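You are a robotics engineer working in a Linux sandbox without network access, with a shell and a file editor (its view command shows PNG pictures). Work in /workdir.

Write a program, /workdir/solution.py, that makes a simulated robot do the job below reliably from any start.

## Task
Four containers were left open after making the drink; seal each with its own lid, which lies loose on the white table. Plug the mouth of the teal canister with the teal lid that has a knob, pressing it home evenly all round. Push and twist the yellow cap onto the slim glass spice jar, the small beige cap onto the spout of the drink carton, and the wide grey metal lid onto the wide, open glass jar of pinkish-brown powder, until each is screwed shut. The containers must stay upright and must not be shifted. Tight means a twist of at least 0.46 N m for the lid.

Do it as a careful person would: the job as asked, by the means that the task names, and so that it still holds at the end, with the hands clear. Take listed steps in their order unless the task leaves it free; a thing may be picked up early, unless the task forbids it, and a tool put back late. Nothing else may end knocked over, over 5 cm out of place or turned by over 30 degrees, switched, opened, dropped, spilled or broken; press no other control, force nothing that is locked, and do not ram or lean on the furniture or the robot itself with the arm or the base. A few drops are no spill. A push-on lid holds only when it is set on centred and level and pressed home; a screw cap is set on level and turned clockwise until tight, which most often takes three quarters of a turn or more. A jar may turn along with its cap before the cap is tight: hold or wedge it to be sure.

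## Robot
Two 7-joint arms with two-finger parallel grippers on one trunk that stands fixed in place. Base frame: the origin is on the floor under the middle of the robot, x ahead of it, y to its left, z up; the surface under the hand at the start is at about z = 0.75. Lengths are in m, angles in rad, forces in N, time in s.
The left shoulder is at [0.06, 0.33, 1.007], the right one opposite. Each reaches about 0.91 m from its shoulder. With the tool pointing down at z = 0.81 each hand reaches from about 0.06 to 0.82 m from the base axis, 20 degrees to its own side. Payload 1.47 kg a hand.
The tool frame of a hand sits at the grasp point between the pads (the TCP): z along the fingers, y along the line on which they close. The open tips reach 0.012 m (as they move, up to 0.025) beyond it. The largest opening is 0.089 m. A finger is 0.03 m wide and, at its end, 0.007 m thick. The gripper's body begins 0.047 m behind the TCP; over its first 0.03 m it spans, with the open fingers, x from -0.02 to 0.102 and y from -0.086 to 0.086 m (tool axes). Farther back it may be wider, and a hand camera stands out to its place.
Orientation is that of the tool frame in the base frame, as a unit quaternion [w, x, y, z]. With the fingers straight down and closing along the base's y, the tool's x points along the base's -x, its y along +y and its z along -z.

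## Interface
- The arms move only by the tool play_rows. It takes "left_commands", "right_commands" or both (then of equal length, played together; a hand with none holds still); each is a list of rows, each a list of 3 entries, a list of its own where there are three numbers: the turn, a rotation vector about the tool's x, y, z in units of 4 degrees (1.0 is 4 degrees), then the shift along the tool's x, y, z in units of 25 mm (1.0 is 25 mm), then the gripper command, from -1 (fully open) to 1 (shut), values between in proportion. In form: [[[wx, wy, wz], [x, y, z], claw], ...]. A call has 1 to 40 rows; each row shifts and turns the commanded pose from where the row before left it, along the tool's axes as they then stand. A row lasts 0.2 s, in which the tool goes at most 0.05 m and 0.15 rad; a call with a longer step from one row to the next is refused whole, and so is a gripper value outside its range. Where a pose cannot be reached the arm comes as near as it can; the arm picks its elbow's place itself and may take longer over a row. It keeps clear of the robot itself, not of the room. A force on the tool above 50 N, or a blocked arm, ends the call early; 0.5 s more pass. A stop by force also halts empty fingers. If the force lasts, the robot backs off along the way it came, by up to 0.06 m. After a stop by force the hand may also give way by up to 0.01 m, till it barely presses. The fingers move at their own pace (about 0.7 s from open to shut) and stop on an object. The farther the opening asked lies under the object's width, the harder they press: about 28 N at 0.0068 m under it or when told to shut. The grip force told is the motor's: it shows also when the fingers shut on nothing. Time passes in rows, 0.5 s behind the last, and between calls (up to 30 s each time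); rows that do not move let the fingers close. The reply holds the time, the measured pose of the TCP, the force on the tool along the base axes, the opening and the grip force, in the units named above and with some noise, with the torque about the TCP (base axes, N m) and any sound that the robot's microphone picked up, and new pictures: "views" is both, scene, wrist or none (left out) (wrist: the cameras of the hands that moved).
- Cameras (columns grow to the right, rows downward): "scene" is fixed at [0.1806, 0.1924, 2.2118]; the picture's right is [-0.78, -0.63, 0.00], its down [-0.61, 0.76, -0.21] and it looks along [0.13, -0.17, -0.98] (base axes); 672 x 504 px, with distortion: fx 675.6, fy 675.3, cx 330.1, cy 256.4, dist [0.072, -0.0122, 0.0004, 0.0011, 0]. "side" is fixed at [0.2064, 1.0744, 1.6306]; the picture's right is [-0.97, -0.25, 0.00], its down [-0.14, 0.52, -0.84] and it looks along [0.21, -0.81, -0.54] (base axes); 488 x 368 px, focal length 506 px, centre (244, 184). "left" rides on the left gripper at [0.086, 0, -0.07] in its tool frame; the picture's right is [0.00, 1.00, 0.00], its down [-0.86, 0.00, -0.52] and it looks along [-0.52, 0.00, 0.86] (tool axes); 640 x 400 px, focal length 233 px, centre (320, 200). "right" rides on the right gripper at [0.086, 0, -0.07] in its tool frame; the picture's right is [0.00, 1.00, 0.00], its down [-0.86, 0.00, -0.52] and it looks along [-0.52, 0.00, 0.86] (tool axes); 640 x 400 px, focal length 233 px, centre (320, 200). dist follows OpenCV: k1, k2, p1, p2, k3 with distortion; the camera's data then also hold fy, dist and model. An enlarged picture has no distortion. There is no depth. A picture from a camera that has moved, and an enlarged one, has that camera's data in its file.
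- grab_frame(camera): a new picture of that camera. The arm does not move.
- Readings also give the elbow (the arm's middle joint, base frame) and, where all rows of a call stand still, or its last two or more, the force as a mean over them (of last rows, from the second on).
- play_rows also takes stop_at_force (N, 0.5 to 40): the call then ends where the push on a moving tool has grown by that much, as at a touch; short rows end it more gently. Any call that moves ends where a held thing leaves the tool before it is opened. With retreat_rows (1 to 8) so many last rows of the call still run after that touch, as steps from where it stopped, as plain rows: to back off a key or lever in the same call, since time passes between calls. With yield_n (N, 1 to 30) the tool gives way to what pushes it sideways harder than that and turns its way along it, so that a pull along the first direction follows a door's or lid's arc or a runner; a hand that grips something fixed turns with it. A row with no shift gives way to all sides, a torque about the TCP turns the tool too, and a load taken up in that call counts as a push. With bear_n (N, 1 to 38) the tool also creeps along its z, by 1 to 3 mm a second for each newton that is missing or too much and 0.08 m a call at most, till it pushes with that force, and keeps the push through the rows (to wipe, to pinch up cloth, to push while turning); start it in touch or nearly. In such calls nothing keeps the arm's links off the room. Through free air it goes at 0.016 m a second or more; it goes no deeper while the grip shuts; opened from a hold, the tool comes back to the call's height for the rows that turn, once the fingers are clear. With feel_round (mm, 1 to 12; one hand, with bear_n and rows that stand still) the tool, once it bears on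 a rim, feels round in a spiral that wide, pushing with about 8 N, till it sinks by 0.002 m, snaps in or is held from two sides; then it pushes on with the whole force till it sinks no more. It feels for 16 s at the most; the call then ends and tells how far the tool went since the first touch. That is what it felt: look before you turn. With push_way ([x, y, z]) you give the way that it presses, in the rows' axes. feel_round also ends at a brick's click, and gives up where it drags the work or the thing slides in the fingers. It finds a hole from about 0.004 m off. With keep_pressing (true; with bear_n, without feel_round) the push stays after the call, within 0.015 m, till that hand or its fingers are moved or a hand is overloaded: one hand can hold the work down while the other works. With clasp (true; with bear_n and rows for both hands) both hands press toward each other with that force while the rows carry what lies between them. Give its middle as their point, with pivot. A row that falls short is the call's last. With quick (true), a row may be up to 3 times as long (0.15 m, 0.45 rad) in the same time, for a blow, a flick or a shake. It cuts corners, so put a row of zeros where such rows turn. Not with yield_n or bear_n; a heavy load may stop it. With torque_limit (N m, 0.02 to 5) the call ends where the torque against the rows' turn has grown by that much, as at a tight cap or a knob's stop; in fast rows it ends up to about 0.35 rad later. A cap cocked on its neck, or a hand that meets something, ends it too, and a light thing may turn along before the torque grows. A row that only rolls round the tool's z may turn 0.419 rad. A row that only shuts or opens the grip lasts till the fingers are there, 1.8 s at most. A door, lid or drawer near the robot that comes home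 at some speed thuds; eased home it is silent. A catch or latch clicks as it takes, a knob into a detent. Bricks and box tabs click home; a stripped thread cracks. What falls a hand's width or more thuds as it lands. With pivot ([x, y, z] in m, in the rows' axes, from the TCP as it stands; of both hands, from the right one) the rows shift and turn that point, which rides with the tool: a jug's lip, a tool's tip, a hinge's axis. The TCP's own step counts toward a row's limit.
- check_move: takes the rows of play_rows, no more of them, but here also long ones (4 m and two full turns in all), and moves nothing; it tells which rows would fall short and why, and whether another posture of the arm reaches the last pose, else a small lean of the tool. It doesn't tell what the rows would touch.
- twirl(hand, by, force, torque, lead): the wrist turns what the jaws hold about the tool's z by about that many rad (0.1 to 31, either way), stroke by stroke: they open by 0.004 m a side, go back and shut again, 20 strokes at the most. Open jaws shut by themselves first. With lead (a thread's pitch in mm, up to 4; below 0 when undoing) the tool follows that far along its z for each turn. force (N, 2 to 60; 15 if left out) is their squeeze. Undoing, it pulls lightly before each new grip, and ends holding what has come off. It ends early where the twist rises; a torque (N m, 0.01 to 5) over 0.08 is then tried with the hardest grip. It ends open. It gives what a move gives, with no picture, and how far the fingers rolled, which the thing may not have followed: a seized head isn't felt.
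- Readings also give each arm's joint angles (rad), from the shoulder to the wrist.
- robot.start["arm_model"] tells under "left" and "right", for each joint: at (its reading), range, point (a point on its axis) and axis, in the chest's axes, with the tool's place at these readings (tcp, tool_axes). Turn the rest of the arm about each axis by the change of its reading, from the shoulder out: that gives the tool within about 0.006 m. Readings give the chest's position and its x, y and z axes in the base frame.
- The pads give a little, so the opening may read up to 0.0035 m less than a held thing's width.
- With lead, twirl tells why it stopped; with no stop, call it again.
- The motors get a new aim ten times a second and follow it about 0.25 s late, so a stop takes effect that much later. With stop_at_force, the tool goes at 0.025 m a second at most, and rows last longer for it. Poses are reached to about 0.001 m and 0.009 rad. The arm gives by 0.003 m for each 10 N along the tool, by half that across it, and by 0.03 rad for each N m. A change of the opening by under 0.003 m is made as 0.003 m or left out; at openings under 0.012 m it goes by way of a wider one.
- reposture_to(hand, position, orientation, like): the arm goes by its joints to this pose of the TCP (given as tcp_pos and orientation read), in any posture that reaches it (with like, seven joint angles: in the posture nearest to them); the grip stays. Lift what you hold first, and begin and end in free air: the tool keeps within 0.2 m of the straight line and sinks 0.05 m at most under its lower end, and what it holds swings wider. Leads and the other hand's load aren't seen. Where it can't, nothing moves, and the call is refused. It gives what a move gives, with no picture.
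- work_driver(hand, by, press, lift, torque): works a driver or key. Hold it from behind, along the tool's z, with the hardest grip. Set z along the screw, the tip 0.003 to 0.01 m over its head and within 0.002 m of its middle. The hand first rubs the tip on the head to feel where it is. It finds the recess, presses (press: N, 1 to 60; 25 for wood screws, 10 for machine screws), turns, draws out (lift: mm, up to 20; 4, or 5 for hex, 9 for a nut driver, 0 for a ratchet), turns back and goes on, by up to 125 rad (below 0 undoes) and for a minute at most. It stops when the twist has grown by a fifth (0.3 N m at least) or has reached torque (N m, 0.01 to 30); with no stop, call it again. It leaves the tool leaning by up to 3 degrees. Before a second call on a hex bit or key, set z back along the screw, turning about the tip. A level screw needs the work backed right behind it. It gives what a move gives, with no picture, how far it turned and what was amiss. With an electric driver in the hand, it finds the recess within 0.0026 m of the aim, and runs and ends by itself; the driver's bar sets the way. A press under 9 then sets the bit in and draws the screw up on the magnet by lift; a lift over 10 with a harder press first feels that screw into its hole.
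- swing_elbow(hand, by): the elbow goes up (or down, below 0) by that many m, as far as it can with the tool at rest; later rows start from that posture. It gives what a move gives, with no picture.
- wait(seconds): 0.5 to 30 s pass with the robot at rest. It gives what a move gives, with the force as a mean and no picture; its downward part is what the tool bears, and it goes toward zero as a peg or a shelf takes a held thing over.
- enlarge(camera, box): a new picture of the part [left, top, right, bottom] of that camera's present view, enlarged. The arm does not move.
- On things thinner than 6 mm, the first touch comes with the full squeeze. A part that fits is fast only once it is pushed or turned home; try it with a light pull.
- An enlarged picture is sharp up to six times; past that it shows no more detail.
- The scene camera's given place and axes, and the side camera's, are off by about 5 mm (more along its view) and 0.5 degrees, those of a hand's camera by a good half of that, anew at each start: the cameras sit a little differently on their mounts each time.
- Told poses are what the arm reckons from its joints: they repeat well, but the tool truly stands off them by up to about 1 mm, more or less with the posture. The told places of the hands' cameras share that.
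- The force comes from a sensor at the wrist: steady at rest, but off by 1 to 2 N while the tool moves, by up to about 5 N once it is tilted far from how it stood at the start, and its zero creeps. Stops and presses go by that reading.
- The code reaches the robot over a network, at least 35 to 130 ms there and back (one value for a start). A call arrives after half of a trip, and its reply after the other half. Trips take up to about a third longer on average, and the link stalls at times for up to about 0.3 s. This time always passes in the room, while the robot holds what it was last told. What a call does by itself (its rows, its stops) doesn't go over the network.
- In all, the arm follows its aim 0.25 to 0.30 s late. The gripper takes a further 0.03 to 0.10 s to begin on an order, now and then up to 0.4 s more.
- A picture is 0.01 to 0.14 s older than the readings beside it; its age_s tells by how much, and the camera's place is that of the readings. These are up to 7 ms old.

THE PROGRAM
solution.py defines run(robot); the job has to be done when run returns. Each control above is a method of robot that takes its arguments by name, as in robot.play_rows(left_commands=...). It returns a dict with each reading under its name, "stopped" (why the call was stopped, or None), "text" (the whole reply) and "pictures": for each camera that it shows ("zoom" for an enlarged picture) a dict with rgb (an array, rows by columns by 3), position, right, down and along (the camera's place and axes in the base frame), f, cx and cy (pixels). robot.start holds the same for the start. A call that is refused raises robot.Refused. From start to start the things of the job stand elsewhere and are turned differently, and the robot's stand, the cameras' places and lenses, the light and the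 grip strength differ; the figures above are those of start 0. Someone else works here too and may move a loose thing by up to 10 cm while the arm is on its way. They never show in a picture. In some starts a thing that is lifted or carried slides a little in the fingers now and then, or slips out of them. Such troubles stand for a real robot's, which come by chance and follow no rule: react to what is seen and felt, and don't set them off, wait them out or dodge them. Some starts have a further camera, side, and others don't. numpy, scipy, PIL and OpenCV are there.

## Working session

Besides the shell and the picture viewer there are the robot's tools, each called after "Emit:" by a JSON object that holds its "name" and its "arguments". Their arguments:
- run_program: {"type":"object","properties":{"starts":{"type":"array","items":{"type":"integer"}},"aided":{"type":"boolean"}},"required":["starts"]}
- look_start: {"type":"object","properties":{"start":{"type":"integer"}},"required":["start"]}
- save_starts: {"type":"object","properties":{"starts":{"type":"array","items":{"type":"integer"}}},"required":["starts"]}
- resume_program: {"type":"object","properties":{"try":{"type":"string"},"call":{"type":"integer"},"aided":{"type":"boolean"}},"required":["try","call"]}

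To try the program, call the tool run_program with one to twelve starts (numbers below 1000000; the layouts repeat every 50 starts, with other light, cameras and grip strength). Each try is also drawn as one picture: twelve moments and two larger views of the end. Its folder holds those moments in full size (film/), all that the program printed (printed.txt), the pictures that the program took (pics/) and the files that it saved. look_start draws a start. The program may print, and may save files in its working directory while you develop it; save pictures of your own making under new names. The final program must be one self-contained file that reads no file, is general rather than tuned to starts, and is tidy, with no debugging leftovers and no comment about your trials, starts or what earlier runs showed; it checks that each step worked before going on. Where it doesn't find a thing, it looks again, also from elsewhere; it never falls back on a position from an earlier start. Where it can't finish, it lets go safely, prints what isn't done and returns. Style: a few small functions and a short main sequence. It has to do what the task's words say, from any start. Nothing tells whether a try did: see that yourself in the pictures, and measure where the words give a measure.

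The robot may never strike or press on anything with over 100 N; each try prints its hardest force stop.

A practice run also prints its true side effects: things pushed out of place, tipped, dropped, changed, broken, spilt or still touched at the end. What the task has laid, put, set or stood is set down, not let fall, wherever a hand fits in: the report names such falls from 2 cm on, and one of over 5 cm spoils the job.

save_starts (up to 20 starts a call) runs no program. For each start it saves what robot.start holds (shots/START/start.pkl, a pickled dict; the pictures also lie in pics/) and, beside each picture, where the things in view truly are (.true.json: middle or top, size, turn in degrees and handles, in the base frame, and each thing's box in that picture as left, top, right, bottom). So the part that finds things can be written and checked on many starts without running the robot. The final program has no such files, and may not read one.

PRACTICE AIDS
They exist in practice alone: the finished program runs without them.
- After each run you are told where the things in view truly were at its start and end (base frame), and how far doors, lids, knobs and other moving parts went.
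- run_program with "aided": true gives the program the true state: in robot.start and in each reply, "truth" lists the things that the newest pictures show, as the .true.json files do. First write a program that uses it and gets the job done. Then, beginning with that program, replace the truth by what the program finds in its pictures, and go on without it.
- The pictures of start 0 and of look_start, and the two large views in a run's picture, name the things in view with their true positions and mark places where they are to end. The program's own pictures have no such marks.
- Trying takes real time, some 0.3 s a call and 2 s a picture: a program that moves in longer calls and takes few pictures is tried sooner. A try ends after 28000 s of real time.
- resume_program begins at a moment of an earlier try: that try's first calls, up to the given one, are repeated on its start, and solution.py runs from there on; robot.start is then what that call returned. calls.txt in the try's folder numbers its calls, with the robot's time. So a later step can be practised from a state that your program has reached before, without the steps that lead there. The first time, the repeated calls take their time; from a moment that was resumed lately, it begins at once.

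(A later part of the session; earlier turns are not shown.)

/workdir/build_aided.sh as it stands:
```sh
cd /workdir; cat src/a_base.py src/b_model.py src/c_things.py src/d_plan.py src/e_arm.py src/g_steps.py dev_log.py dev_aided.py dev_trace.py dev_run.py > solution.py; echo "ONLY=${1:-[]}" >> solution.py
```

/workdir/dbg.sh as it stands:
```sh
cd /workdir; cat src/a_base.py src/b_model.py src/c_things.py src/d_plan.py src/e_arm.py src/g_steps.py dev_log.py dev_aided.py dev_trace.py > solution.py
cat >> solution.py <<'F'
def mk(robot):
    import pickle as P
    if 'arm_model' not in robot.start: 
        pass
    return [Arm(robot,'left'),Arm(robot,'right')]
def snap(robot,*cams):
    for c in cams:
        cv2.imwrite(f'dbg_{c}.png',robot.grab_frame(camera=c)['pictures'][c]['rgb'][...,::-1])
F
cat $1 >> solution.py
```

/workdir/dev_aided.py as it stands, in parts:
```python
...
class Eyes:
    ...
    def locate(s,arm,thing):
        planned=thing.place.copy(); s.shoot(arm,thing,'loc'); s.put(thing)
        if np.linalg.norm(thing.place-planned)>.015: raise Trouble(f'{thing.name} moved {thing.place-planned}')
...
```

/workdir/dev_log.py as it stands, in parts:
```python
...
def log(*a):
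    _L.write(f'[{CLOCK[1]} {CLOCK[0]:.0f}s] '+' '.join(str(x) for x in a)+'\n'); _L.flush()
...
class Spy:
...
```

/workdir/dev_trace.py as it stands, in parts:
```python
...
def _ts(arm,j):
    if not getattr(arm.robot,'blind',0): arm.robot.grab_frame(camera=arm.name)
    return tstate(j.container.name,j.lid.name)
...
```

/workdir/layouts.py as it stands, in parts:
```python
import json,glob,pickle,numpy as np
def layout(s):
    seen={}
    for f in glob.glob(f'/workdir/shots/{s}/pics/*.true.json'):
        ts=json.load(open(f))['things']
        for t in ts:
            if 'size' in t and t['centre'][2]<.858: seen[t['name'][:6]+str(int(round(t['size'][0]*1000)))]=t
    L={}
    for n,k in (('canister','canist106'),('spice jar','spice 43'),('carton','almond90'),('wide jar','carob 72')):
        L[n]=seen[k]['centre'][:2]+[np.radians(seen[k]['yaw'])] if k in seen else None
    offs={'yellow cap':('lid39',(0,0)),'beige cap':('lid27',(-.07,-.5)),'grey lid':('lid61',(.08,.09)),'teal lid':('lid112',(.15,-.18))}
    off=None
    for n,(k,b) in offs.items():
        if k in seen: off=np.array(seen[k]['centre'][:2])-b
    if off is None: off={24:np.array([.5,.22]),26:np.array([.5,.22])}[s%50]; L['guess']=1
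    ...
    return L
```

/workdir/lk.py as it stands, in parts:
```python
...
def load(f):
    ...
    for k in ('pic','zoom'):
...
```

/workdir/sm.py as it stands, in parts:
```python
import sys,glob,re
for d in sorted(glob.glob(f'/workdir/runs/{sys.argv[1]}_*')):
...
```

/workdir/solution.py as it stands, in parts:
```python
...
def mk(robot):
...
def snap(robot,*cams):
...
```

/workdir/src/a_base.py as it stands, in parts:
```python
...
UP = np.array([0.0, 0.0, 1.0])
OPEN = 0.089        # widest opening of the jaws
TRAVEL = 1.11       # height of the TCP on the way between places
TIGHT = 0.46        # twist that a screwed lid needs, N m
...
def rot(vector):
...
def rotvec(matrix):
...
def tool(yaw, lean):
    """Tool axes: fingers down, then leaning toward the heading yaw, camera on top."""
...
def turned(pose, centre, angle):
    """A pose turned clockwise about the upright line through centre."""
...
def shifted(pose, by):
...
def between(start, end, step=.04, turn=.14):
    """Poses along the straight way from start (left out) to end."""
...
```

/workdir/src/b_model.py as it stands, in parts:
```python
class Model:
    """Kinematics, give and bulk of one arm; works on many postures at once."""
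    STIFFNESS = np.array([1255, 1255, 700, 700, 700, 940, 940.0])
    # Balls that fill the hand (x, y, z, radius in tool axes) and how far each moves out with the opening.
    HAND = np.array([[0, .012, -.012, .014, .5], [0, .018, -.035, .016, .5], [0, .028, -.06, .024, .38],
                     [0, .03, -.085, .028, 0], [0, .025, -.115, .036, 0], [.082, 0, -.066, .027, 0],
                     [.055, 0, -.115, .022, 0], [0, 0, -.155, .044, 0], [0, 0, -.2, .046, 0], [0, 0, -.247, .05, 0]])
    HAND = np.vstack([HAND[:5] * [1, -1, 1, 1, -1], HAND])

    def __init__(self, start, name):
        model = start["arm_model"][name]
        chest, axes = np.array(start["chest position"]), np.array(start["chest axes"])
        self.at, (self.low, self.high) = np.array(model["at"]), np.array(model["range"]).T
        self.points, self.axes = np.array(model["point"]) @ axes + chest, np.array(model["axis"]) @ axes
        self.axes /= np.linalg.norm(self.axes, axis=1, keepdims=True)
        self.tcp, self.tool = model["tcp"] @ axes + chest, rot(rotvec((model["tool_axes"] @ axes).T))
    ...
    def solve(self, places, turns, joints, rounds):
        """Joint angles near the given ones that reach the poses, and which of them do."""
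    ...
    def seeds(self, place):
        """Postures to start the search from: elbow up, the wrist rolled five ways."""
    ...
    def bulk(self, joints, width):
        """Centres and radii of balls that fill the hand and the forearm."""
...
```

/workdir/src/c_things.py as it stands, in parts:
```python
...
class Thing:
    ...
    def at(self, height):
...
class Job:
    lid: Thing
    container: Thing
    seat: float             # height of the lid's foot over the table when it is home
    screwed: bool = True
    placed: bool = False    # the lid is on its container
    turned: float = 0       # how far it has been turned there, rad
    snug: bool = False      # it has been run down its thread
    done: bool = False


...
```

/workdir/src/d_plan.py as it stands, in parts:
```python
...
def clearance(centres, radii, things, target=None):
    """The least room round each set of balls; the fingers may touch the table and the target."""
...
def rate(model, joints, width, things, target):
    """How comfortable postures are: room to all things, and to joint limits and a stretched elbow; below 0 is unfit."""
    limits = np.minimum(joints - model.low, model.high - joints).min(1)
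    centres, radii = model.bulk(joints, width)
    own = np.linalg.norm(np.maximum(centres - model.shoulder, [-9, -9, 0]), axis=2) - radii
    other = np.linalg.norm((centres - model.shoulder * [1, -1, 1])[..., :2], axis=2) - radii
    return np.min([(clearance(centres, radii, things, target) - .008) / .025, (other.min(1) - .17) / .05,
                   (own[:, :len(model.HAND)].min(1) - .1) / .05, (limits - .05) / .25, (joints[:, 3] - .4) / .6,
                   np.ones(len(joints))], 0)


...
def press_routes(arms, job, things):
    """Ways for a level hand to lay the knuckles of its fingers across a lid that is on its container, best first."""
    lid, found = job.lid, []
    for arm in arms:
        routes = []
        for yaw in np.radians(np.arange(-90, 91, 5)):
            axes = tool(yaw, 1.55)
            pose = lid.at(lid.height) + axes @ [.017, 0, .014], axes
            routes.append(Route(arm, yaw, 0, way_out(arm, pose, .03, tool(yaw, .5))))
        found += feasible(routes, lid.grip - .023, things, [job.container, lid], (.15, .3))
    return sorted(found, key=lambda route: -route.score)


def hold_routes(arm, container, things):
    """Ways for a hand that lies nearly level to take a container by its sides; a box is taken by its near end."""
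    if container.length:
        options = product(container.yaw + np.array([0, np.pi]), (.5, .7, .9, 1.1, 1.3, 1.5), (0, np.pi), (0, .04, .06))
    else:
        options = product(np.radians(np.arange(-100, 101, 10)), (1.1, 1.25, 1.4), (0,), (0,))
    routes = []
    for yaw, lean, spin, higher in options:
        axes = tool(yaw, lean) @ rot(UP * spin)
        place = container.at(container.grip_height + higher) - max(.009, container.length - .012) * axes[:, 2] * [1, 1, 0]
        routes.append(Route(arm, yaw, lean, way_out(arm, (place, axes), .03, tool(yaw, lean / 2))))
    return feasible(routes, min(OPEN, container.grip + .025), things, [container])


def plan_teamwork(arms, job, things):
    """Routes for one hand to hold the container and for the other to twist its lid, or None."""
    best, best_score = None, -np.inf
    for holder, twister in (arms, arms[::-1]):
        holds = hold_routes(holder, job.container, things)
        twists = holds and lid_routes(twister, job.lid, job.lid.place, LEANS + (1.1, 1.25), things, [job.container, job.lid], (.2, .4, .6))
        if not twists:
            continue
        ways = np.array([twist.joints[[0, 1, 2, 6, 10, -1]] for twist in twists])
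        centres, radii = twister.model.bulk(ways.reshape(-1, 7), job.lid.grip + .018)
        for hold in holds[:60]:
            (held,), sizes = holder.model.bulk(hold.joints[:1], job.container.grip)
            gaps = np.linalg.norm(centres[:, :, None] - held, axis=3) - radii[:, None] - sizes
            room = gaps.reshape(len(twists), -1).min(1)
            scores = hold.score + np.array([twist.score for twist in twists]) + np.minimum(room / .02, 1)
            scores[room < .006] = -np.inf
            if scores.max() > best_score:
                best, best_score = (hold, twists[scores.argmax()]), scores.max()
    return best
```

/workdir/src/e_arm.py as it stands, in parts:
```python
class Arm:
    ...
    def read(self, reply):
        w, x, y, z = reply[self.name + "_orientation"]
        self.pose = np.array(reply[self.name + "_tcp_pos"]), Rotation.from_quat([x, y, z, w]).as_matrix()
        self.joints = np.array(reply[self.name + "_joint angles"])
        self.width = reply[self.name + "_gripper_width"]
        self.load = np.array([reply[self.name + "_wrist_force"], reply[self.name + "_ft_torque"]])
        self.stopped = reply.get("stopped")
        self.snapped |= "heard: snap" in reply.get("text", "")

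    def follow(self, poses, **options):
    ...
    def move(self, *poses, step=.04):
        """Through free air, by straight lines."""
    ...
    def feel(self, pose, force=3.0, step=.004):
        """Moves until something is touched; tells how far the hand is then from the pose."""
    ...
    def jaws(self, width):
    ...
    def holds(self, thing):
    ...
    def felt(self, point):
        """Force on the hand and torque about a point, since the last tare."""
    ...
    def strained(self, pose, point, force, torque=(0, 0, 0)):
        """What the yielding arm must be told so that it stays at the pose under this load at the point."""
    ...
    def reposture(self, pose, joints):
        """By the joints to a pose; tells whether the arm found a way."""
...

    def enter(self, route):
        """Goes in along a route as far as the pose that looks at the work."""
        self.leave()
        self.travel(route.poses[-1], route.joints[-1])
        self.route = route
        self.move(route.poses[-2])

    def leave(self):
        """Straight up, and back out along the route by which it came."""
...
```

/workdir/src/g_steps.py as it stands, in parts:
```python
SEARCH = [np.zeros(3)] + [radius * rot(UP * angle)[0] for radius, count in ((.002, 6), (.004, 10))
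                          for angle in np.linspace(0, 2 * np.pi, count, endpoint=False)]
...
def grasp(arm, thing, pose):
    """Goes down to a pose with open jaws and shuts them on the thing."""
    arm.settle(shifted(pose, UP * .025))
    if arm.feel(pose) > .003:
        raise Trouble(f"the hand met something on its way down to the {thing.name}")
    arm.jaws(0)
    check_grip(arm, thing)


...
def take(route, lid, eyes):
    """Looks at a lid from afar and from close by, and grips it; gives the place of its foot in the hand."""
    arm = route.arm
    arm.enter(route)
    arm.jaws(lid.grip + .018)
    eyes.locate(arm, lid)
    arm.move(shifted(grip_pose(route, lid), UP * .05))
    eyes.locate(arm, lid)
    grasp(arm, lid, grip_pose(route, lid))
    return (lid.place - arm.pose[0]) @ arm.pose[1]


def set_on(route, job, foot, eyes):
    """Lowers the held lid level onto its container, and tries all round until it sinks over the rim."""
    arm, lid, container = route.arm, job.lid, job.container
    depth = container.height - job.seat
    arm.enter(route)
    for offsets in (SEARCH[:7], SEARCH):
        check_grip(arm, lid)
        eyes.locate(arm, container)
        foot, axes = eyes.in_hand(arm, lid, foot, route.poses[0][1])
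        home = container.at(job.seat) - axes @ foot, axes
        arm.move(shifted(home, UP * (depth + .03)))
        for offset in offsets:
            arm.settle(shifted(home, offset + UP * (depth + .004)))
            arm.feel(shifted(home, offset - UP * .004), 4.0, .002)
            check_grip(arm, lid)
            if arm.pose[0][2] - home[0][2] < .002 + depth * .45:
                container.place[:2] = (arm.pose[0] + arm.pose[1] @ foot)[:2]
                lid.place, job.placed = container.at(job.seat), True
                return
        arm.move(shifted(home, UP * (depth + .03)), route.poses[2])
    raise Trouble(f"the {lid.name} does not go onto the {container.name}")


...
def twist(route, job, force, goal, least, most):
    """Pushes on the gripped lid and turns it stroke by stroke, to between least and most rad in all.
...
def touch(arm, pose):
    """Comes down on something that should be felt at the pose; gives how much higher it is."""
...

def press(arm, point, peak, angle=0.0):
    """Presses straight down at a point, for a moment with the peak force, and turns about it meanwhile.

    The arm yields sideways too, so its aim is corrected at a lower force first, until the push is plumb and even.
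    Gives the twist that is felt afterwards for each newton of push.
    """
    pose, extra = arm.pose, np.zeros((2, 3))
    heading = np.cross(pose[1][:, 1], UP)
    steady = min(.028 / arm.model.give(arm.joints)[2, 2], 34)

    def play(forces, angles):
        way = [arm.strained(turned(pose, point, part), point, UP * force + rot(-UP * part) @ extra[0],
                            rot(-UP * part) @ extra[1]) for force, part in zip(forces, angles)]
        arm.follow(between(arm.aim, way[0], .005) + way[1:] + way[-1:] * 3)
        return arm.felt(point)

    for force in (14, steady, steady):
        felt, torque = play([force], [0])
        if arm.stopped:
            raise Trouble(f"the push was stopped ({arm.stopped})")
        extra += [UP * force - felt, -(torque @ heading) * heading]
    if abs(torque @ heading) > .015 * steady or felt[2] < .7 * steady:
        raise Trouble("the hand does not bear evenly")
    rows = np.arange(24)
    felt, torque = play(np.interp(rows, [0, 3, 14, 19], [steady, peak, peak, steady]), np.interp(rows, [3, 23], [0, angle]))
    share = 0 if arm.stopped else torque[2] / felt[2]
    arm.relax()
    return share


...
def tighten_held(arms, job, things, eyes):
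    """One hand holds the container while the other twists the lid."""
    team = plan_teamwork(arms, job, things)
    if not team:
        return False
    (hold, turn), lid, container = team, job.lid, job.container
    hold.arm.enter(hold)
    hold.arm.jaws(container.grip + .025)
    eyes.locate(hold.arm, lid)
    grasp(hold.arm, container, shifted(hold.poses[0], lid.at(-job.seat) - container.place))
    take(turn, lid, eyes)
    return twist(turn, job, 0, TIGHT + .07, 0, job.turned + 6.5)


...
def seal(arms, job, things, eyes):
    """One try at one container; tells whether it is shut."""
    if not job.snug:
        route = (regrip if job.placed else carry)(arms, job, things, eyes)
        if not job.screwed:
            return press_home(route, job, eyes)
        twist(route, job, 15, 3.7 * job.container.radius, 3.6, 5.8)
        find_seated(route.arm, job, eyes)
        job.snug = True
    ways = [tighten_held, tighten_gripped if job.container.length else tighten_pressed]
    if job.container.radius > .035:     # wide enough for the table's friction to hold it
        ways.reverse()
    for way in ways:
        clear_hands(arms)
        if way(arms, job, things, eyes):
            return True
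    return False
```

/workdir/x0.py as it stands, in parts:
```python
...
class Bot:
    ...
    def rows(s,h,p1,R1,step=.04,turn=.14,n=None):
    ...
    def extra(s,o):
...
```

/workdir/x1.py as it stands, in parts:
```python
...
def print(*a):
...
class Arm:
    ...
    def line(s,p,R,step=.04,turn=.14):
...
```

View /workdir/v/a.png

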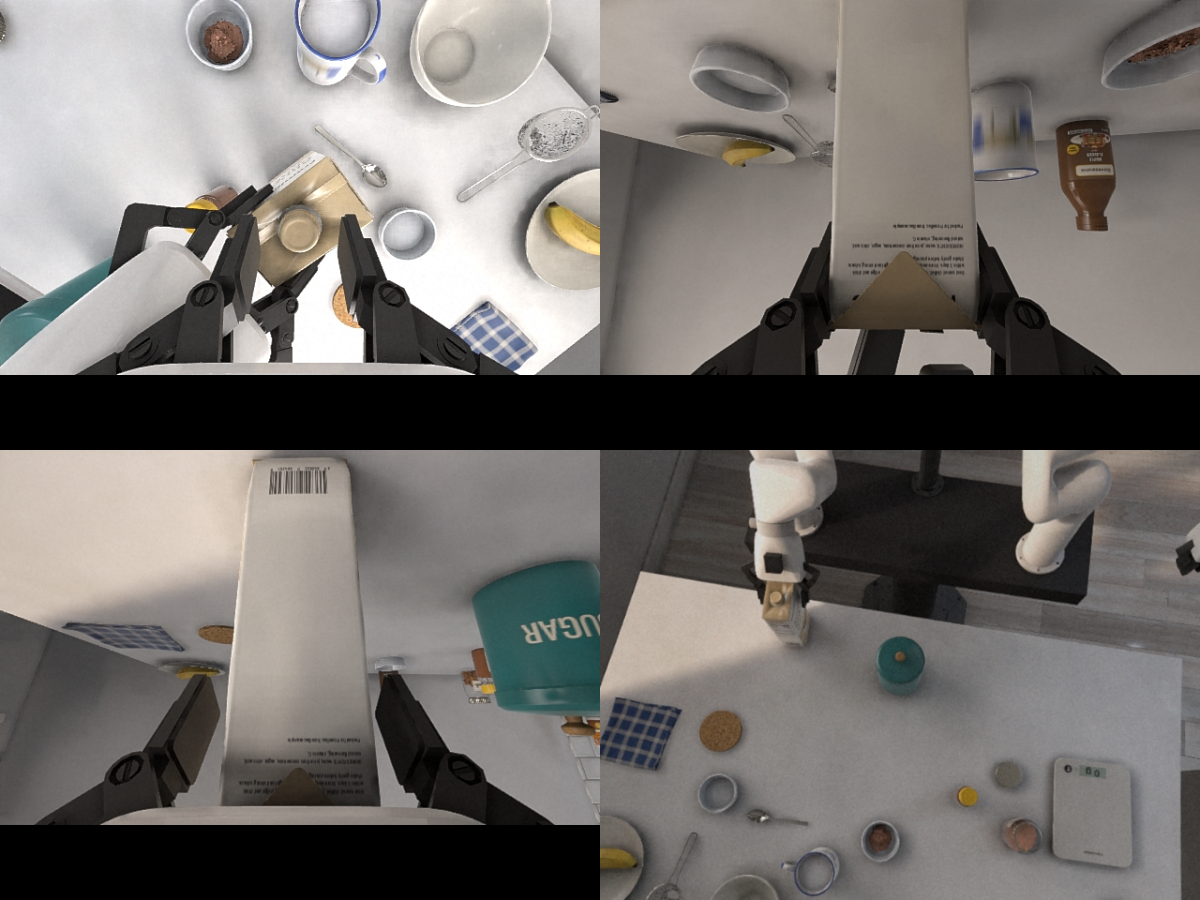

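```bash
cd /workdir && cat > q5.py <<'E'
import sys,re,ast,json
exec(''.join(open(f'src/{n}.py').read() for n in ('a_base','b_model','c_things','d_plan')))
from layouts import *
txt=open('runs/037_start12/log.txt').read()
def val(k): return np.array(ast.literal_eval(re.search(k+r': (\[.*?\])',txt)[1]))
st=pickle.load(open('shots/12/start.pkl','rb')); m=Model(st,'left'); m2=Model(st,'right')
(c,),r=m.bulk(val('left_joint angles')[None],.058); (c2,),r2=m2.bulk(val('right_joint angles')[None],.045)
g=np.linalg.norm(c2[:,None]-c,axis=2)-r2[:,None]-r; print(g.min(),np.unravel_index(g.argmin(),g.shape))
ims=[]
for cam in ('right','scene'):
    f=sorted(glob.glob(f'runs/037_start12/pics/*_{cam}.json'))[-1]; p=json.load(open(f)); im=cv2.imread(f[:-4]+'png'); k=1.5 if cam=='right' else 4
    im=cv2.resize(im,None,fx=k,fy=k,interpolation=cv2.INTER_CUBIC); us=[]
    for cc,rr,col in ([(a,b,(0,0,255)) for a,b in zip(c[:15],r)]+[(a,b,(255,0,0)) for a,b in zip(c2[:15],r2)]*(cam=='scene')):
        d=cc-p['position']; z=d@p['along']
        if z>.02: u=(int(k*(p['cx']+p['f']*(d@p['right'])/z)),int(k*(p['cy']+p['f']*(d@p['down'])/z))); us.append(u); cv2.circle(im,u,int(k*p['f']*rr/z),col,1)
    if cam=='scene': u=np.mean(us,0).astype(int); im=im[u[1]-300:u[1]+300,u[0]-300:u[0]+300]
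    ims.append(im)
cv2.imwrite('v/a.png',np.hstack(ims))
E
python q5.py
```

```text
0.022538601573765138 (np.int64(2), np.int64(9))
```

View /workdir/v/a.png

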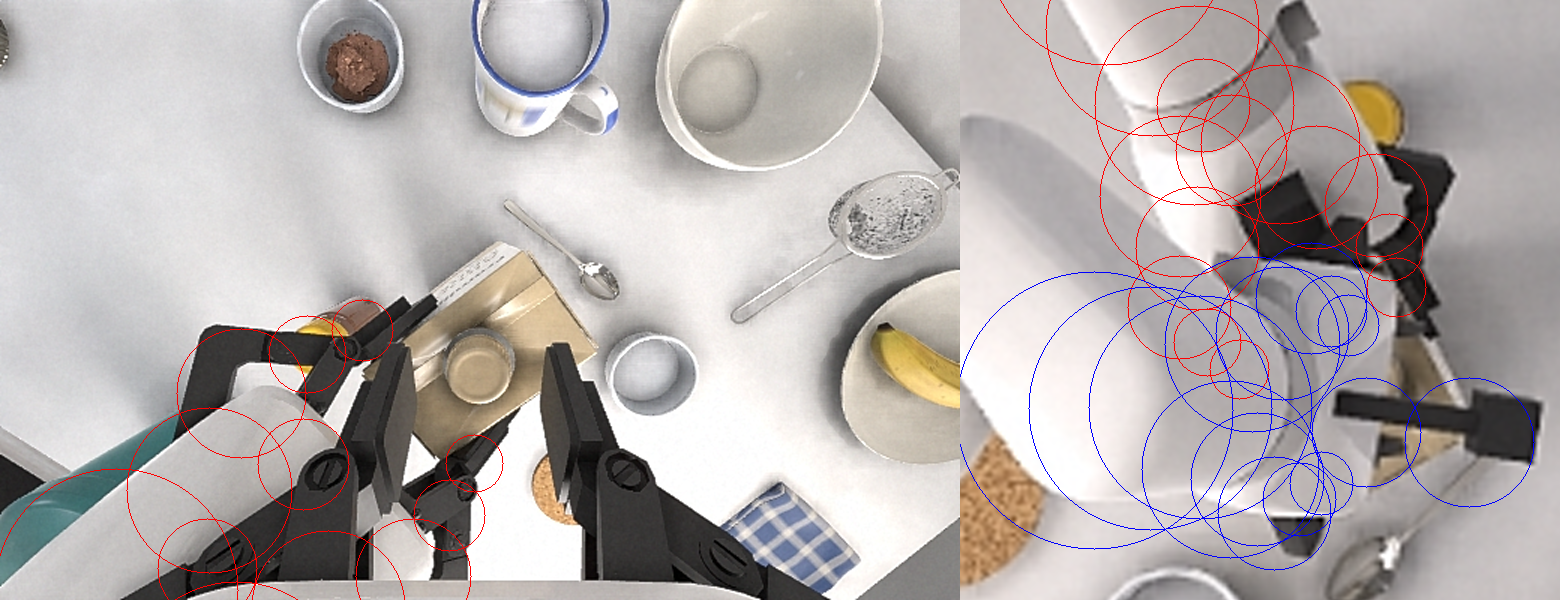

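```bash
cd /workdir && cat > d1.py <<'E'
def run(robot):
    robot=Spy(robot); L,R=mk(robot); log(L.joints,L.pose[0],robot.start['left_elbow'],R.joints,R.pose[0]); snap(robot,'scene')
    def rp(p,yaw,like=None):
        pose=(np.array(p),tool(np.radians(yaw),0)); j=R.model.solve(pose[0],pose[1][None],R.model.seeds(pose[0])[:1],30)[0][0]
        log('try',p,yaw,j,R.reposture(pose,j))
    pose=(np.array([.33,.07,1.11]),tool(np.radians(30),0)); rows=[]; place,axes=R.aim
    for q in between(R.aim,pose): rows.append([(rotvec(axes.T@q[1])/np.radians(4)).tolist(),((q[0]-place)@axes/.025).tolist(),-1]); place,axes=q
    log(robot.check_move(right_commands=rows)['text'][:700])
    rp([.33,.07,1.11],30); rp([.33,.07,1.17],30); rp([.36,-.05,1.11],30); rp([.33,.07,1.11],30)
    snap(robot,'right')
E
sh dbg.sh d1.py
```

```text
(no output)
```

Emit:
{"name": "resume_program", "arguments": {"try": "036_start24", "call": 178, "aided": true}}

```text
start 24: the program ran to its end; ended at 224 s after 7 calls; force stops 0; side effects: cinnamon is still touched; picture: runs/039_start24/film.png
truly, at the start (base frame, m): canister middle [0.476, 0.016, 0.817], turned -23.0 degrees; spice jar middle [0.408, 0.165, 0.8], turned -40.0 degrees; almond drink carton middle [0.403, -0.245, 0.851], turned -69.0 degrees; carob jar middle [0.849, 0.196, 0.801], turned -95.0 degrees
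truly, at the end (base frame, m): canister middle [0.476, 0.016, 0.817], turned -23.0 degrees; spice jar middle [0.409, 0.164, 0.8], turned -132.0 degrees; almond drink carton middle [0.403, -0.245, 0.851], turned -69.0 degrees; carob jar middle [0.849, 0.196, 0.801], turned -95.0 degrees; lid middle [0.409, 0.164, 0.845], turned -6.0 degrees; lid middle [0.476, 0.016, 0.893], turned -110.0 degrees; lid middle [0.68, 0.295, 0.757], turned -90.0 degrees; kitchen scale tare button middle [0.672, 0.39, 0.769], slid to -0.0 (shut 0.0, open 0.002)
truly, parts that move: kitchen scale tare button slides from 0 (shut) to 2 (open) mm: -0 at the start, -0 to -0 on the way, -0 at the end; syrup bottle flip lid turns from 0 (shut) to 150 (open) degrees: -0 at the start, -0 to -0 on the way, -0 at the end
```

```bash
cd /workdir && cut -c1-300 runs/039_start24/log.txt
```

```text
[0 0s] [ 0.171  0.579  0.796  2.784 -2.08   1.782  2.998] [0.3996 0.1616 0.7956] [0.2422, 0.2602, 1.232] [-0.52  -0.597 -0.005  1.988 -0.002  1.751 -0.129] [ 0.2999 -0.47    1.1699]
[2 0s]    TEXT: check_move ['right hand would fall short: row 14 (row 14: the arm would meet the other arm; short by 0.016 m and 0.035 rad; no clear posture reaches the last pose ']
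[2 0s] right hand would fall short: row 14 (row 14: the arm would meet the other arm; short by 0.016 m and 0.035 rad; no clear posture reaches the last pose from here; it does with the tool turned by [0.227, 0.122, 0.0] rad about the base axes)
[3 0s] REFUSED reposture_to it found no way there; nothing moved
[3 0s] try [0.33, 0.07, 1.11] 30 [ 1.0483  0.0271 -0.0727  1.5998  0.002   1.5148  0.4519] False
[4 223s] try [0.33, 0.07, 1.17] 30 [ 1.0301  0.0864 -0.0576  1.3514  0.005   1.704   0.4498] True
[5 224s] try [0.36, -0.05, 1.11] 30 [ 0.7805 -0.2203 -0.0255  1.8642 -0.0056  1.4977  0.2325] True
[6 224s] REFUSED reposture_to it found no way there; nothing moved
[6 224s] try [0.33, 0.07, 1.11] 30 [ 1.0483  0.0271 -0.0727  1.5998  0.002   1.5148  0.4519] False
```

View /workdir/runs/039_start24/dbg_scene.png

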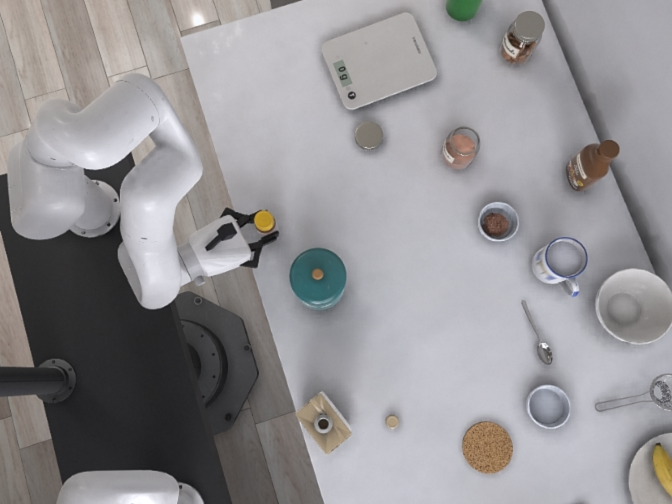

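```bash
cd /workdir && python - <<'E'
def sub(f,a,b):
    s=open(f).read(); assert s.count(a)==1,(f,a,s.count(a)); open(f,'w').write(s.replace(a,b))
sub('src/b_model.py','''    HAND = np.array([[0, .012, -.012, .014, .5], [0, .018, -.035, .016, .5], [0, .028, -.06, .024, .38],
                     [0, .03, -.085, .028, 0], [0, .025, -.115, .036, 0], [.082, 0, -.066, .027, 0],
                     [.055, 0, -.115, .022, 0], [0, 0, -.155, .044, 0], [0, 0, -.2, .046, 0], [0, 0, -.247, .05, 0]])
''','''    HAND = np.array([[0, .012, -.012, .014, .5], [0, .018, -.035, .016, .5], [0, .032, -.058, .027, .38],
                     [0, .03, -.072, .03, 0], [0, .025, -.112, .042, 0], [0, 0, -.068, .027, 0], [.082, 0, -.066, .027, 0],
                     [.055, 0, -.115, .022, 0], [0, 0, -.155, .044, 0], [0, 0, -.2, .046, 0], [0, 0, -.247, .05, 0]])
''')
E
cat > q6.py <<'E'
exec(''.join(open(f'src/{n}.py').read() for n in ('a_base','b_model','c_things','d_plan')))
from layouts import *
np.set_printoptions(precision=3,suppress=True,linewidth=200)
st=pickle.load(open('shots/24/start.pkl','rb')); m=Model(st,'left'); m2=Model(st,'right')
(c,),r=m.bulk(np.array([[0.171,0.579,0.796,2.784,-2.08,1.782,2.998]]),.043)
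for q in ([1.0483,0.0271,-0.0727,1.5998,0.002,1.5148,0.4519],[1.0301,0.0864,-0.0576,1.3514,0.005,1.704,0.4498]):
    (c2,),r2=m2.bulk(np.array([q]),.089); g=np.linalg.norm(c2[:,None]-c,axis=2)-r2[:,None]-r; print(g.min(),np.unravel_index(g.argmin(),g.shape),g[:,16:].min(1))
print(c[16:])
E
python q6.py
```

```text
0.02413217146361464 (np.int64(2), np.int64(17)) [0.049 0.038 0.024 0.059 0.063 0.16  0.162 0.155 0.118 0.11  0.09  0.112 0.11  0.088 0.098 0.114 0.386 0.322 0.271 0.234 0.186 0.188 0.132]
0.03760028332435732 (np.int64(2), np.int64(16)) [0.049 0.048 0.038 0.07  0.07  0.16  0.168 0.165 0.13  0.118 0.103 0.111 0.117 0.105 0.125 0.15  0.37  0.315 0.271 0.248 0.202 0.216 0.165]
[[0.242 0.26  1.232]
 [0.224 0.229 1.152]
 [0.206 0.197 1.073]
 [0.178 0.205 0.977]
 [0.195 0.117 0.989]
 [0.162 0.177 0.907]
 [0.18  0.089 0.919]]
```

```bash
cd /workdir && python - <<'E'
def sub(f,a,b):
    s=open(f).read(); assert s.count(a)==1,(f,a,s.count(a)); open(f,'w').write(s.replace(a,b))
f='src/d_plan.py'
sub(f,'''    other = np.linalg.norm((centres - model.shoulder * [1, -1, 1])[..., :2], axis=2) - radii
    return np.min([(clearance(centres, radii, things, target) - .008) / .025, (other.min(1) - .17) / .05,
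''','''    other, pole = ((np.linalg.norm(centres[..., :2] - axis, axis=2) - radii).min(1)
                   for axis in (model.shoulder[:2] * [1, -1], POLE))
    return np.min([(clearance(centres, radii, things, target) - .008) / .025, (other - .17) / .05, (pole - .07) / .05,
''')
sub('src/a_base.py','''OPEN = 0.089''','''POLE = np.array([-0.07, 0.0])       # the upright between the arms
OPEN = 0.089''')
sub(f,'''lid.grip - .023, things, [job.container, lid], (.15, .3))''','''lid.grip - .023, others, [lid], (.15, .3))''')
sub(f,'''    lid, found = job.lid, []
''','''    lid, found = job.lid, []
    others = [thing for thing in things if thing not in (lid, job.container)]
''')
sub(f,'''        for hold in holds[:60]:
            (held,), sizes = holder.model.bulk(hold.joints[:1], job.container.grip)
            gaps = np.linalg.norm(centres[:, :, None] - held, axis=3) - radii[:, None] - sizes
''','''        berth = .03 * (np.arange(len(radii)) >= len(Model.HAND))    # the robot keeps its forearms farther apart
        for hold in holds[:60]:
            (held,), sizes = holder.model.bulk(hold.joints[:1], job.container.grip)
            gaps = np.linalg.norm(centres[:, :, None] - held, axis=3) - radii[:, None] - sizes
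            gaps -= np.maximum(berth[:, None], berth)
''')
sub(f,'(.5, .7, .9, 1.1, 1.3, 1.5), (0, np.pi), (0, .04, .06))','(.7, .9, 1.1, 1.3, 1.5), (0, np.pi), (0, .03, .05))')
f='src/e_arm.py'
sub(f,'''        self.snapped |= "heard: snap" in reply.get("text", "")
''','''        for line in reply.get("text", "").splitlines():
            if line.startswith("heard:") and ("snap" in line or "pop" in line):
                self.snapped = line.rfind("snap") > line.rfind("pop")
''')
sub(f,'''    def enter(self, route):
        """Goes in along a route as far as the pose that looks at the work."""
        self.leave()
''','''    def enter(self, route, width=None):
        """Goes in along a route as far as the pose that looks at the work, with the jaws set to a width if one is given."""
        self.leave()
        if width:
            self.jaws(width)
''')
f='src/g_steps.py'
sub(f,'''for radius, count in ((.002, 6), (.004, 10))''','''for radius, count in ((.0013, 6), (.0026, 12), (.004, 14))''')
sub(f,'''    arm.enter(route)
    arm.jaws(lid.grip + .018)
''','''    arm.enter(route, lid.grip + .018)
''')
sub(f,'''    hold.arm.enter(hold)
    hold.arm.jaws(container.grip + .025)
''','''    hold.arm.enter(hold, container.grip + .025)
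''')
sub(f,'''    if arm.feel(pose) > .003:
''','''    if arm.feel(pose) > .003:
        arm.barred.append(pose)
''')
sub(f,'''def press(arm, point, peak, angle=0.0):
    """Presses straight down at a point, for a moment with the peak force, and turns about it meanwhile.
''','''def press(arm, point, peak, angle=0.0, shift=np.zeros(3)):
    """Presses straight down at a point, for a moment with the peak force, and turns about it and shifts meanwhile.
''')
sub(f,'''    def play(forces, angles):
        way = [arm.strained(turned(pose, point, part), point, UP * force + rot(-UP * part) @ extra[0],
                            rot(-UP * part) @ extra[1]) for force, part in zip(forces, angles)]
''','''    def play(forces, parts):
        way = []
        for force, part in zip(forces, parts):
            push, roll = extra @ rot(UP * angle * part)
            way.append(shifted(arm.strained(turned(pose, point, angle * part), point, UP * force + push, roll), shift * part))
''')
sub(f,'np.interp(rows, [3, 23], [0, angle]))','np.interp(rows, [3, 23], [0, 1]))')
sub(f,'''    arm.enter(route)
    arm.jaws(lid.grip - .023)
    arm.move(route.poses[1])
    for attempt in range(3):
        touch(arm, route.poses[0])
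        # The jar creeps round before the twist is read, so three quarters of it are left to be felt.
        tight = press(arm, lid.at(lid.height), peak, route.stroke) * peak > .75 * TIGHT
        arm.move(shifted(arm.pose, UP * .008))
''','''    arm.enter(route, lid.grip - .023)
    arm.move(route.poses[1])
    planned, bias = lid.place, np.zeros(3)
    for attempt in range(3):
        touch(arm, shifted(route.poses[0], lid.place - planned))
        held = (lid.place - arm.pose[0]) @ arm.pose[1]
        # The jar drifts while it turns on the table, so the push steers it toward where it stood.
        steer = np.clip(job.origin - lid.place - bias, -.004, .004) * [1, 1, 0]
        # It also creeps round before the twist is read, so three quarters of that are left to be felt.
        tight = press(arm, lid.at(lid.height), peak, route.stroke, steer) * peak > .75 * TIGHT
        drift = (arm.pose[0] + arm.pose[1] @ held - lid.place) * [1, 1, 0]
        lid.place, bias = lid.place + drift, drift - steer
        log('   steer',steer*1000,'drift',drift*1000,_ts(arm,job))
        arm.move(shifted(arm.pose, UP * .008))
''')
sub(f,'''        twist(route, job, 15, 3.7 * job.container.radius, 3.6, 5.8)
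''','''        # A jar may turn along for part of the way, and is left to; the carton is not.
        twist(route, job, 15, .11, 3.6 if job.container.length else 6.2, 6.2)
''')
sub(f,'''        eyes.locate(arm, container)
''','''        eyes.locate(arm, container)
        job.origin = container.at(0)
''')
sub('src/c_things.py','''    placed: bool''','''    origin: np.ndarray = None       # where the container stood before it was touched
    placed: bool''')
E
sed -i 's/^import sys,glob,re/import sys,glob,re/; s/m=re.match(r.twist (\\w+) turned (\\S+) tq \\\[(.\*)\\\].,l)/m=re.match(r"twist (\\w+) turned (\\S+) tq \\[(.*?)\\]",l)/' sm.py; grep -n "m=re" sm.py | cut -c1-140
sh build_aided.sh "['grey lid']"; (OMP_NUM_THREADS=1 python p5.py $(seq 0 17) > v/p5a.txt 2>&1 &  OMP_NUM_THREADS=1 python p5.py $(seq 18 34) > v/p5b.txt 2>&1; wait); cat v/p5a.txt v/p5b.txt | grep -E 'SOLO|NO|!|\|[^|]*\|[^|]*P[lr][^|]*\|' | cut -d'|' -f1,3-
```

```text
9:            m=re.match(r"twist (\w+) turned (\S+) tq \[(.*?)\]",l); r=re.search(r'rel (\d+)',l); out+=f"tw{m[1][0]}{m[2]}:{m[3].split(', '
 0 | l0.00/1.0 l0.00/1.6 Hl1.40/-0.5 r0.00/1.1 | r0.00/0.9 r0.00/1.6 Hl1.30/0.5 r0.00/1.2 | l0.35/0.9 l0.35/1.3 !syrup2 Hl1.40/-0.3 !syrup3 r1.10/0.5 
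 7 | l0.00/1.0 l0.00/1.6 Hl1.25/-0.1 r0.60/1.0 | r0.35/0.7 r0.35/1.5 Hl0.90/0.0 r0.00/1.2 | l0.00/1.0 l0.00/1.5 Hl1.40/-0.2 !scale15 r0.95/0.4 
 9 | l0.60/0.8 l0.60/1.3 Pl0.00/0.9 s0.3 | r0.60/0.8 r0.60/1.3 SOLO | l0.60/0.8 l0.60/1.3 Pl0.00/0.5 s0.3 
10 | l0.00/0.6 l0.00/1.6 Hr1.40/-0.2 l0.00/1.2 | r0.80/0.5 r0.80/1.3 SOLO | l0.00/0.5 l0.00/1.6 Pl0.00/1.0 s0.3 
15 | l0.80/0.7 l0.80/1.3 Pl0.00/0.0 s0.15 | r0.35/0.6 r0.35/1.5 Hl1.10/0.4 r0.00/1.2 | l0.35/0.9 l0.35/1.4 Hl1.40/-0.2 !scale15 r0.95/0.8 
16 | l0.00/1.0 l0.00/1.6 Hl1.40/-0.2 !scale0 r0.95/0.3 | r0.95/0.4 r0.95/1.2 Hr0.90/-0.0 l0.00/1.2 | l0.35/0.9 l0.35/1.4 Pl0.00/0.9 s0.3 
20 | l0.00/0.8 l0.00/1.6 Pl0.00/1.0 s0.3 | r0.95/0.6 r0.95/1.2 Hr1.10/0.3 l0.35/1.1 | l0.35/0.8 l0.35/1.4 Pl0.00/0.9 s0.3 
23 | l0.00/1.0 l0.00/1.6 Hr1.25/-0.1 l0.60/1.0 | r0.00/0.8 r0.00/1.6 Hr1.30/0.5 l0.00/1.2 | l0.60/0.8 l0.60/1.3 Pl0.00/0.9 !almond9 s0.3 
24 | l0.00/1.0 l0.00/1.6 Hr1.25/-0.2 l0.60/1.0 | NOCARRY Hl1.30/0.5 r0.00/1.2 | l0.60/0.8 l0.60/1.2 Pl0.00/0.9 s0.3 
25 | r0.00/1.0 r0.00/1.6 Hl1.40/-0.2 r0.00/1.2 | r0.00/0.9 r0.00/1.6 Hr1.10/0.4 l0.35/1.1 | l0.35/0.9 l0.35/1.4 Hl1.40/-0.3 !scale5 r1.25/-0.4 
26 | l0.00/1.0 l0.00/1.5 Pl0.00/0.6 s0.15 | NOCARRY SOLO | l0.35/0.9 l0.35/1.4 Pl0.00/0.9 s0.3 
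29 | l0.35/0.9 l0.35/1.4 Hl1.25/-0.2 r1.25/-0.2 | r0.00/1.0 r0.00/1.6 Hr0.90/-0.0 l0.00/1.2 | l0.95/0.7 !scale18 l0.95/0.6 Pl0.00/0.1 s0.15 
31 | l0.00/1.0 l0.00/1.6 Hl1.25/-0.1 r0.95/0.9 | r0.00/1.0 r0.00/1.6 Hl1.30/0.5 r0.00/1.2 | l0.60/0.8 l0.60/1.3 !syrup13 Pl0.00/0.8 !syrup13 s0.3 
34 | l0.00/1.0 l0.00/1.6 Hr1.40/-0.2 l0.00/1.2 | r0.00/1.0 r0.00/1.6 Hl1.10/0.4 r0.00/1.2 | l0.00/1.0 l0.00/1.6 Hl1.40/-0.2 !scale12 r0.60/1.0 
```

Emit:
{"name": "run_program", "arguments": {"starts": [12,24,59,65,30,29], "aided": true}}

```text
start 12: the program ran to its end; ended at 283 s after 260 calls; force stops 0; side effects: none; picture: runs/040_start12/film.png
truly, at the start (base frame, m): canister middle [0.435, -0.016, 0.817], turned -130.0 degrees; spice jar middle [0.643, -0.049, 0.8], turned 13.0 degrees; almond drink carton middle [0.739, -0.122, 0.851], turned -12.0 degrees; carob jar middle [0.904, 0.248, 0.801], turned 152.0 degrees; lid middle [0.48, -0.236, 0.755], turned -90.0 degrees; lid middle [0.55, 0.264, 0.759], turned -90.0 degrees
truly, at the end (base frame, m): canister middle [0.435, -0.016, 0.817], turned -130.0 degrees; spice jar middle [0.643, -0.049, 0.8], turned 13.0 degrees; almond drink carton middle [0.739, -0.122, 0.851], turned -12.0 degrees; carob jar middle [0.904, 0.248, 0.801], turned 152.0 degrees
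truly, parts that move: kitchen scale tare button slides from 0 (shut) to 2 (open) mm: -0 at the start, -0 to -0 on the way, -0 at the end; syrup bottle flip lid turns from 0 (shut) to 150 (open) degrees: -0 at the start, -0 to -0 on the way, -0 at the end

start 24: the program ran to its end; ended at 211 s after 145 calls; force stops 0; side effects: none; picture: runs/040_start24/film.png
truly, at the start (base frame, m): canister middle [0.476, 0.016, 0.817], turned -23.0 degrees; spice jar middle [0.408, 0.165, 0.8], turned -40.0 degrees; almond drink carton middle [0.403, -0.245, 0.851], turned -69.0 degrees; carob jar middle [0.849, 0.196, 0.801], turned -95.0 degrees
truly, at the end (base frame, m): canister middle [0.476, 0.016, 0.817], turned -23.0 degrees; spice jar middle [0.408, 0.165, 0.8], turned -40.0 degrees; almond drink carton middle [0.403, -0.245, 0.851], turned -69.0 degrees; carob jar middle [0.851, 0.196, 0.801], turned 123.0 degrees
truly, parts that move: kitchen scale tare button slides from 0 (shut) to 2 (open) mm: -0 at the start, -0 to -0 on the way, -0 at the end; syrup bottle flip lid turns from 0 (shut) to 150 (open) degrees: -0 at the start, -0 to -0 on the way, -0 at the end

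start 59: the program ran to its end; ended at 214 s after 140 calls; force stops 0; side effects: none; picture: runs/040_start59/film.png
truly, at the start (base frame, m): canister middle [0.478, -0.133, 0.817], turned 120.0 degrees; spice jar middle [0.83, 0.232, 0.8], turned -39.0 degrees; almond drink carton middle [0.801, -0.284, 0.851], turned -33.0 degrees; carob jar middle [0.8, 0.119, 0.801], turned 40.0 degrees; lid middle [0.569, -0.33, 0.755], turned -90.0 degrees
truly, at the end (base frame, m): canister middle [0.478, -0.133, 0.817], turned 120.0 degrees; spice jar middle [0.83, 0.232, 0.8], turned -39.0 degrees; almond drink carton middle [0.801, -0.284, 0.851], turned -33.0 degrees; carob jar middle [0.8, 0.12, 0.801], turned -105.0 degrees
truly, parts that move: kitchen scale tare button slides from 0 (shut) to 2 (open) mm: -0 at the start, -0 to -0 on the way, -0 at the end; syrup bottle flip lid turns from 0 (shut) to 150 (open) degrees: -0 at the start, -0 to -0 on the way, -0 at the end

start 65: the program ran to its end; ended at 205 s after 140 calls; force stops 0; side effects: none; picture: runs/040_start65/film.png
truly, at the start (base frame, m): canister middle [0.376, -0.03, 0.817], turned 179.0 degrees; spice jar middle [0.847, 0.168, 0.8], turned 129.0 degrees; almond drink carton middle [0.447, -0.372, 0.851], turned -77.0 degrees; carob jar middle [0.728, 0.155, 0.801], turned -92.0 degrees; lid middle [0.514, -0.28, 0.755], turned -90.0 degrees
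truly, at the end (base frame, m): canister middle [0.376, -0.03, 0.817], turned 179.0 degrees; spice jar middle [0.847, 0.168, 0.8], turned 129.0 degrees; almond drink carton middle [0.447, -0.372, 0.851], turned -77.0 degrees; carob jar middle [0.726, 0.152, 0.801], turned 123.0 degrees
truly, parts that move: kitchen scale tare button slides from 0 (shut) to 2 (open) mm: -0 at the start, -0 to -0 on the way, -0 at the end; syrup bottle flip lid turns from 0 (shut) to 150 (open) degrees: -0 at the start, -0 to -0 on the way, -0 at the end

start 30: the program ran to its end; ended at 174 s after 126 calls; force stops 0; side effects: none; picture: runs/040_start30/film.png
truly, at the start (base frame, m): canister middle [0.389, -0.119, 0.817], turned 150.0 degrees; spice jar middle [0.371, 0.31, 0.8], turned -149.0 degrees; almond drink carton middle [0.455, -0.365, 0.851], turned -70.0 degrees; carob jar middle [0.747, 0.332, 0.801], turned 88.0 degrees; lid middle [0.399, -0.23, 0.755], turned -90.0 degrees; lid middle [0.469, 0.27, 0.759], turned -90.0 degrees; coaster middle [0.564, -0.335, 0.753], turned -78.0 degrees; lid middle [0.619, 0.09, 0.772], turned -90.0 degrees
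truly, at the end (base frame, m): canister middle [0.389, -0.119, 0.817], turned 150.0 degrees; spice jar middle [0.371, 0.31, 0.8], turned -149.0 degrees; almond drink carton middle [0.455, -0.365, 0.851], turned -70.0 degrees; carob jar middle [0.748, 0.334, 0.801], turned -43.0 degrees
truly, parts that move: syrup bottle flip lid turns from 0 (shut) to 150 (open) degrees: -0 at the start, -0 to -0 on the way, -0 at the end; kitchen scale tare button slides from 0 (shut) to 2 (open) mm: -0 at the start, -0 to -0 on the way, -0 at the end

start 29: the program ran to its end; ended at 329 s after 219 calls; force stops 2, the hardest at 52 N; side effects: none; picture: runs/040_start29/film.png
truly, at the start (base frame, m): canister middle [0.333, 0.112, 0.817], turned 154.0 degrees; spice jar middle [0.773, 0.198, 0.8], turned 106.0 degrees; almond drink carton middle [0.366, -0.032, 0.851], turned -142.0 degrees; carob jar middle [0.933, 0.316, 0.801], turned 1.0 degrees; lid middle [0.537, 0.27, 0.759], turned -90.0 degrees
truly, at the end (base frame, m): canister middle [0.333, 0.112, 0.817], turned 154.0 degrees; spice jar middle [0.773, 0.198, 0.8], turned 106.0 degrees; almond drink carton middle [0.366, -0.032, 0.851], turned -142.0 degrees; carob jar middle [0.933, 0.317, 0.801], turned -111.0 degrees
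truly, parts that move: syrup bottle flip lid turns from 0 (shut) to 150 (open) degrees: -0 at the start, -0 to -0 on the way, -0 at the end; kitchen scale tare button slides from 0 (shut) to 2 (open) mm: -0 at the start, -0 to -0 on the way, -0 at the end
```

```bash
cd /workdir && python sm.py 040 | grep -v '^ *$'; grep -h -E "steer" runs/040_start{24,65,29}/log.txt | sed 's/.*s\] *//; s/ y-*[0-9]* t[0-9] grey.*rel/ rel/'; grep -h -E "peck|in hand|plan_c" runs/040_start12/log.txt | sed 's/.*s\] *//; s/peck //' | tr '\n' ' '
```

```text
start12: 
     TEXT: reposture_to ['heard: thud', 'stopped (left hand): the held thing left the tool; the commanded pose is now the measured one']
     TROUBLE the left arm was stopped on its way (stopped (left hand): the held thing left the tool; the commanded pose is now the measured one) wide [904 
     TROUBLE the hand met something on its way down to the grey lid wide [904 248 801] y152 t0 grey [576 394 757] y-21 t180 rel 187.0
     TROUBLE the grey lid does not go onto the wide jar wide [904 248 801] y152 t0 grey [575 396 759] y-22 t179 rel 186.0
start24: pk1 twF6.2:0.07@136 p0.32 p0.34 p0.32 @127 FAIL | 
start29: 
     TEXT: play_rows ['stopped in row 7 (left hand): the held thing left the tool; the commanded pose is now the measured one']
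     TROUBLE the left hand did not get where it was sent (stopped in row 7 (left hand): the held thing left the tool; the commanded pose is now the measure
     pk4 twF6.2:0.08@282 p0.28 
     TEXT: play_rows ['stops so far: 1, the hardest at 52 N', 'stopped in row 7 (left hand): the force on the tool passed its limit at 52 N (the readings a
     p0.00 
     TEXT: play_rows ['stops so far: 2, the hardest at 52 N', 'stopped in row 17 (left hand): the force on the tool passed its limit at 50 N (the readings 
     p0.00 @276 FAIL | 
start30: pk1 twT6.2:0.13@294 p0.43 p0.38 @286 OK | 
start59: pk1 twF6.2:0.08@352 p0.36 p0.28 p0.54 @343 OK | 
start65: pk1 twT6.2:0.16@109 p0.30 p0.05 p0.39 @102 OK | 
steer [ 0. -2. -0.] drift [ 0.278  -0.4291 -0.    ] wide [849 199 801] rel 128.0
steer [-0.556  -3.1418 -0.    ] drift [-0.1573 -0.9713 -0.    ] wide [850 198 801] rel 128.0
steer [-0.5194 -2.77   -0.    ] drift [ 0.1208 -1.6478 -0.    ] wide [851 196 801] rel 127.0
steer [ 0. -1. -0.] drift [ 0.9008  0.8381 -0.    ] wide [728 155 801] rel 102.0
steer [-1.8015 -3.6762 -0.    ] drift [-1.4678 -2.759  -0.    ] wide [727 152 801] rel 101.0
steer [ 0.2332  0.0037 -0.    ] drift [-0.981   0.4752 -0.    ] wide [726 152 802] rel 102.0
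steer [ 1.  1. -0.] drift [-0.4954  0.8216 -0.    ] wide [932 315 801] rel 277.0
steer [ 2.9908  0.3569 -0.    ] drift [ 1.2541 -0.2151  0.    ] wide [933 315 802] rel 277.0
steer [ 1.978   0.9656 -0.    ] drift [2.0298 1.0519 0.    ] wide [934 317 802] rel 276.0
plan_carry l y330 l0.95 s0.0 0.6 | l y20 l0.95 s1.0 1.0 plan_carry l y290 l0.95 s0.0 0.7 | l y20 l0.95 s1.0 1.0 plan_carry l y80 l0.95 s0.0 0.7 | l y20 l0.95 s1.0 1.0 in hand [-0.4216 -1.0548  0.5804] tilt 178 12.5 12.2 12.3 12.2 12.4 14.0 14.2 in hand [-0.047  -0.3325  1.1487] tilt 177 13.0 12.9 12.7 12.7 12.6 12.8 12.9 12.6 12.6 12.5 12.6 12.5 12.3 12.3 12.2 12.4 12.4 12.5 12.5 12.3 12.3 12.0 12.1 12.1 13.3 13.3 13.1 13.3 13.5 13.3 13.5 13.1 13.2 
```

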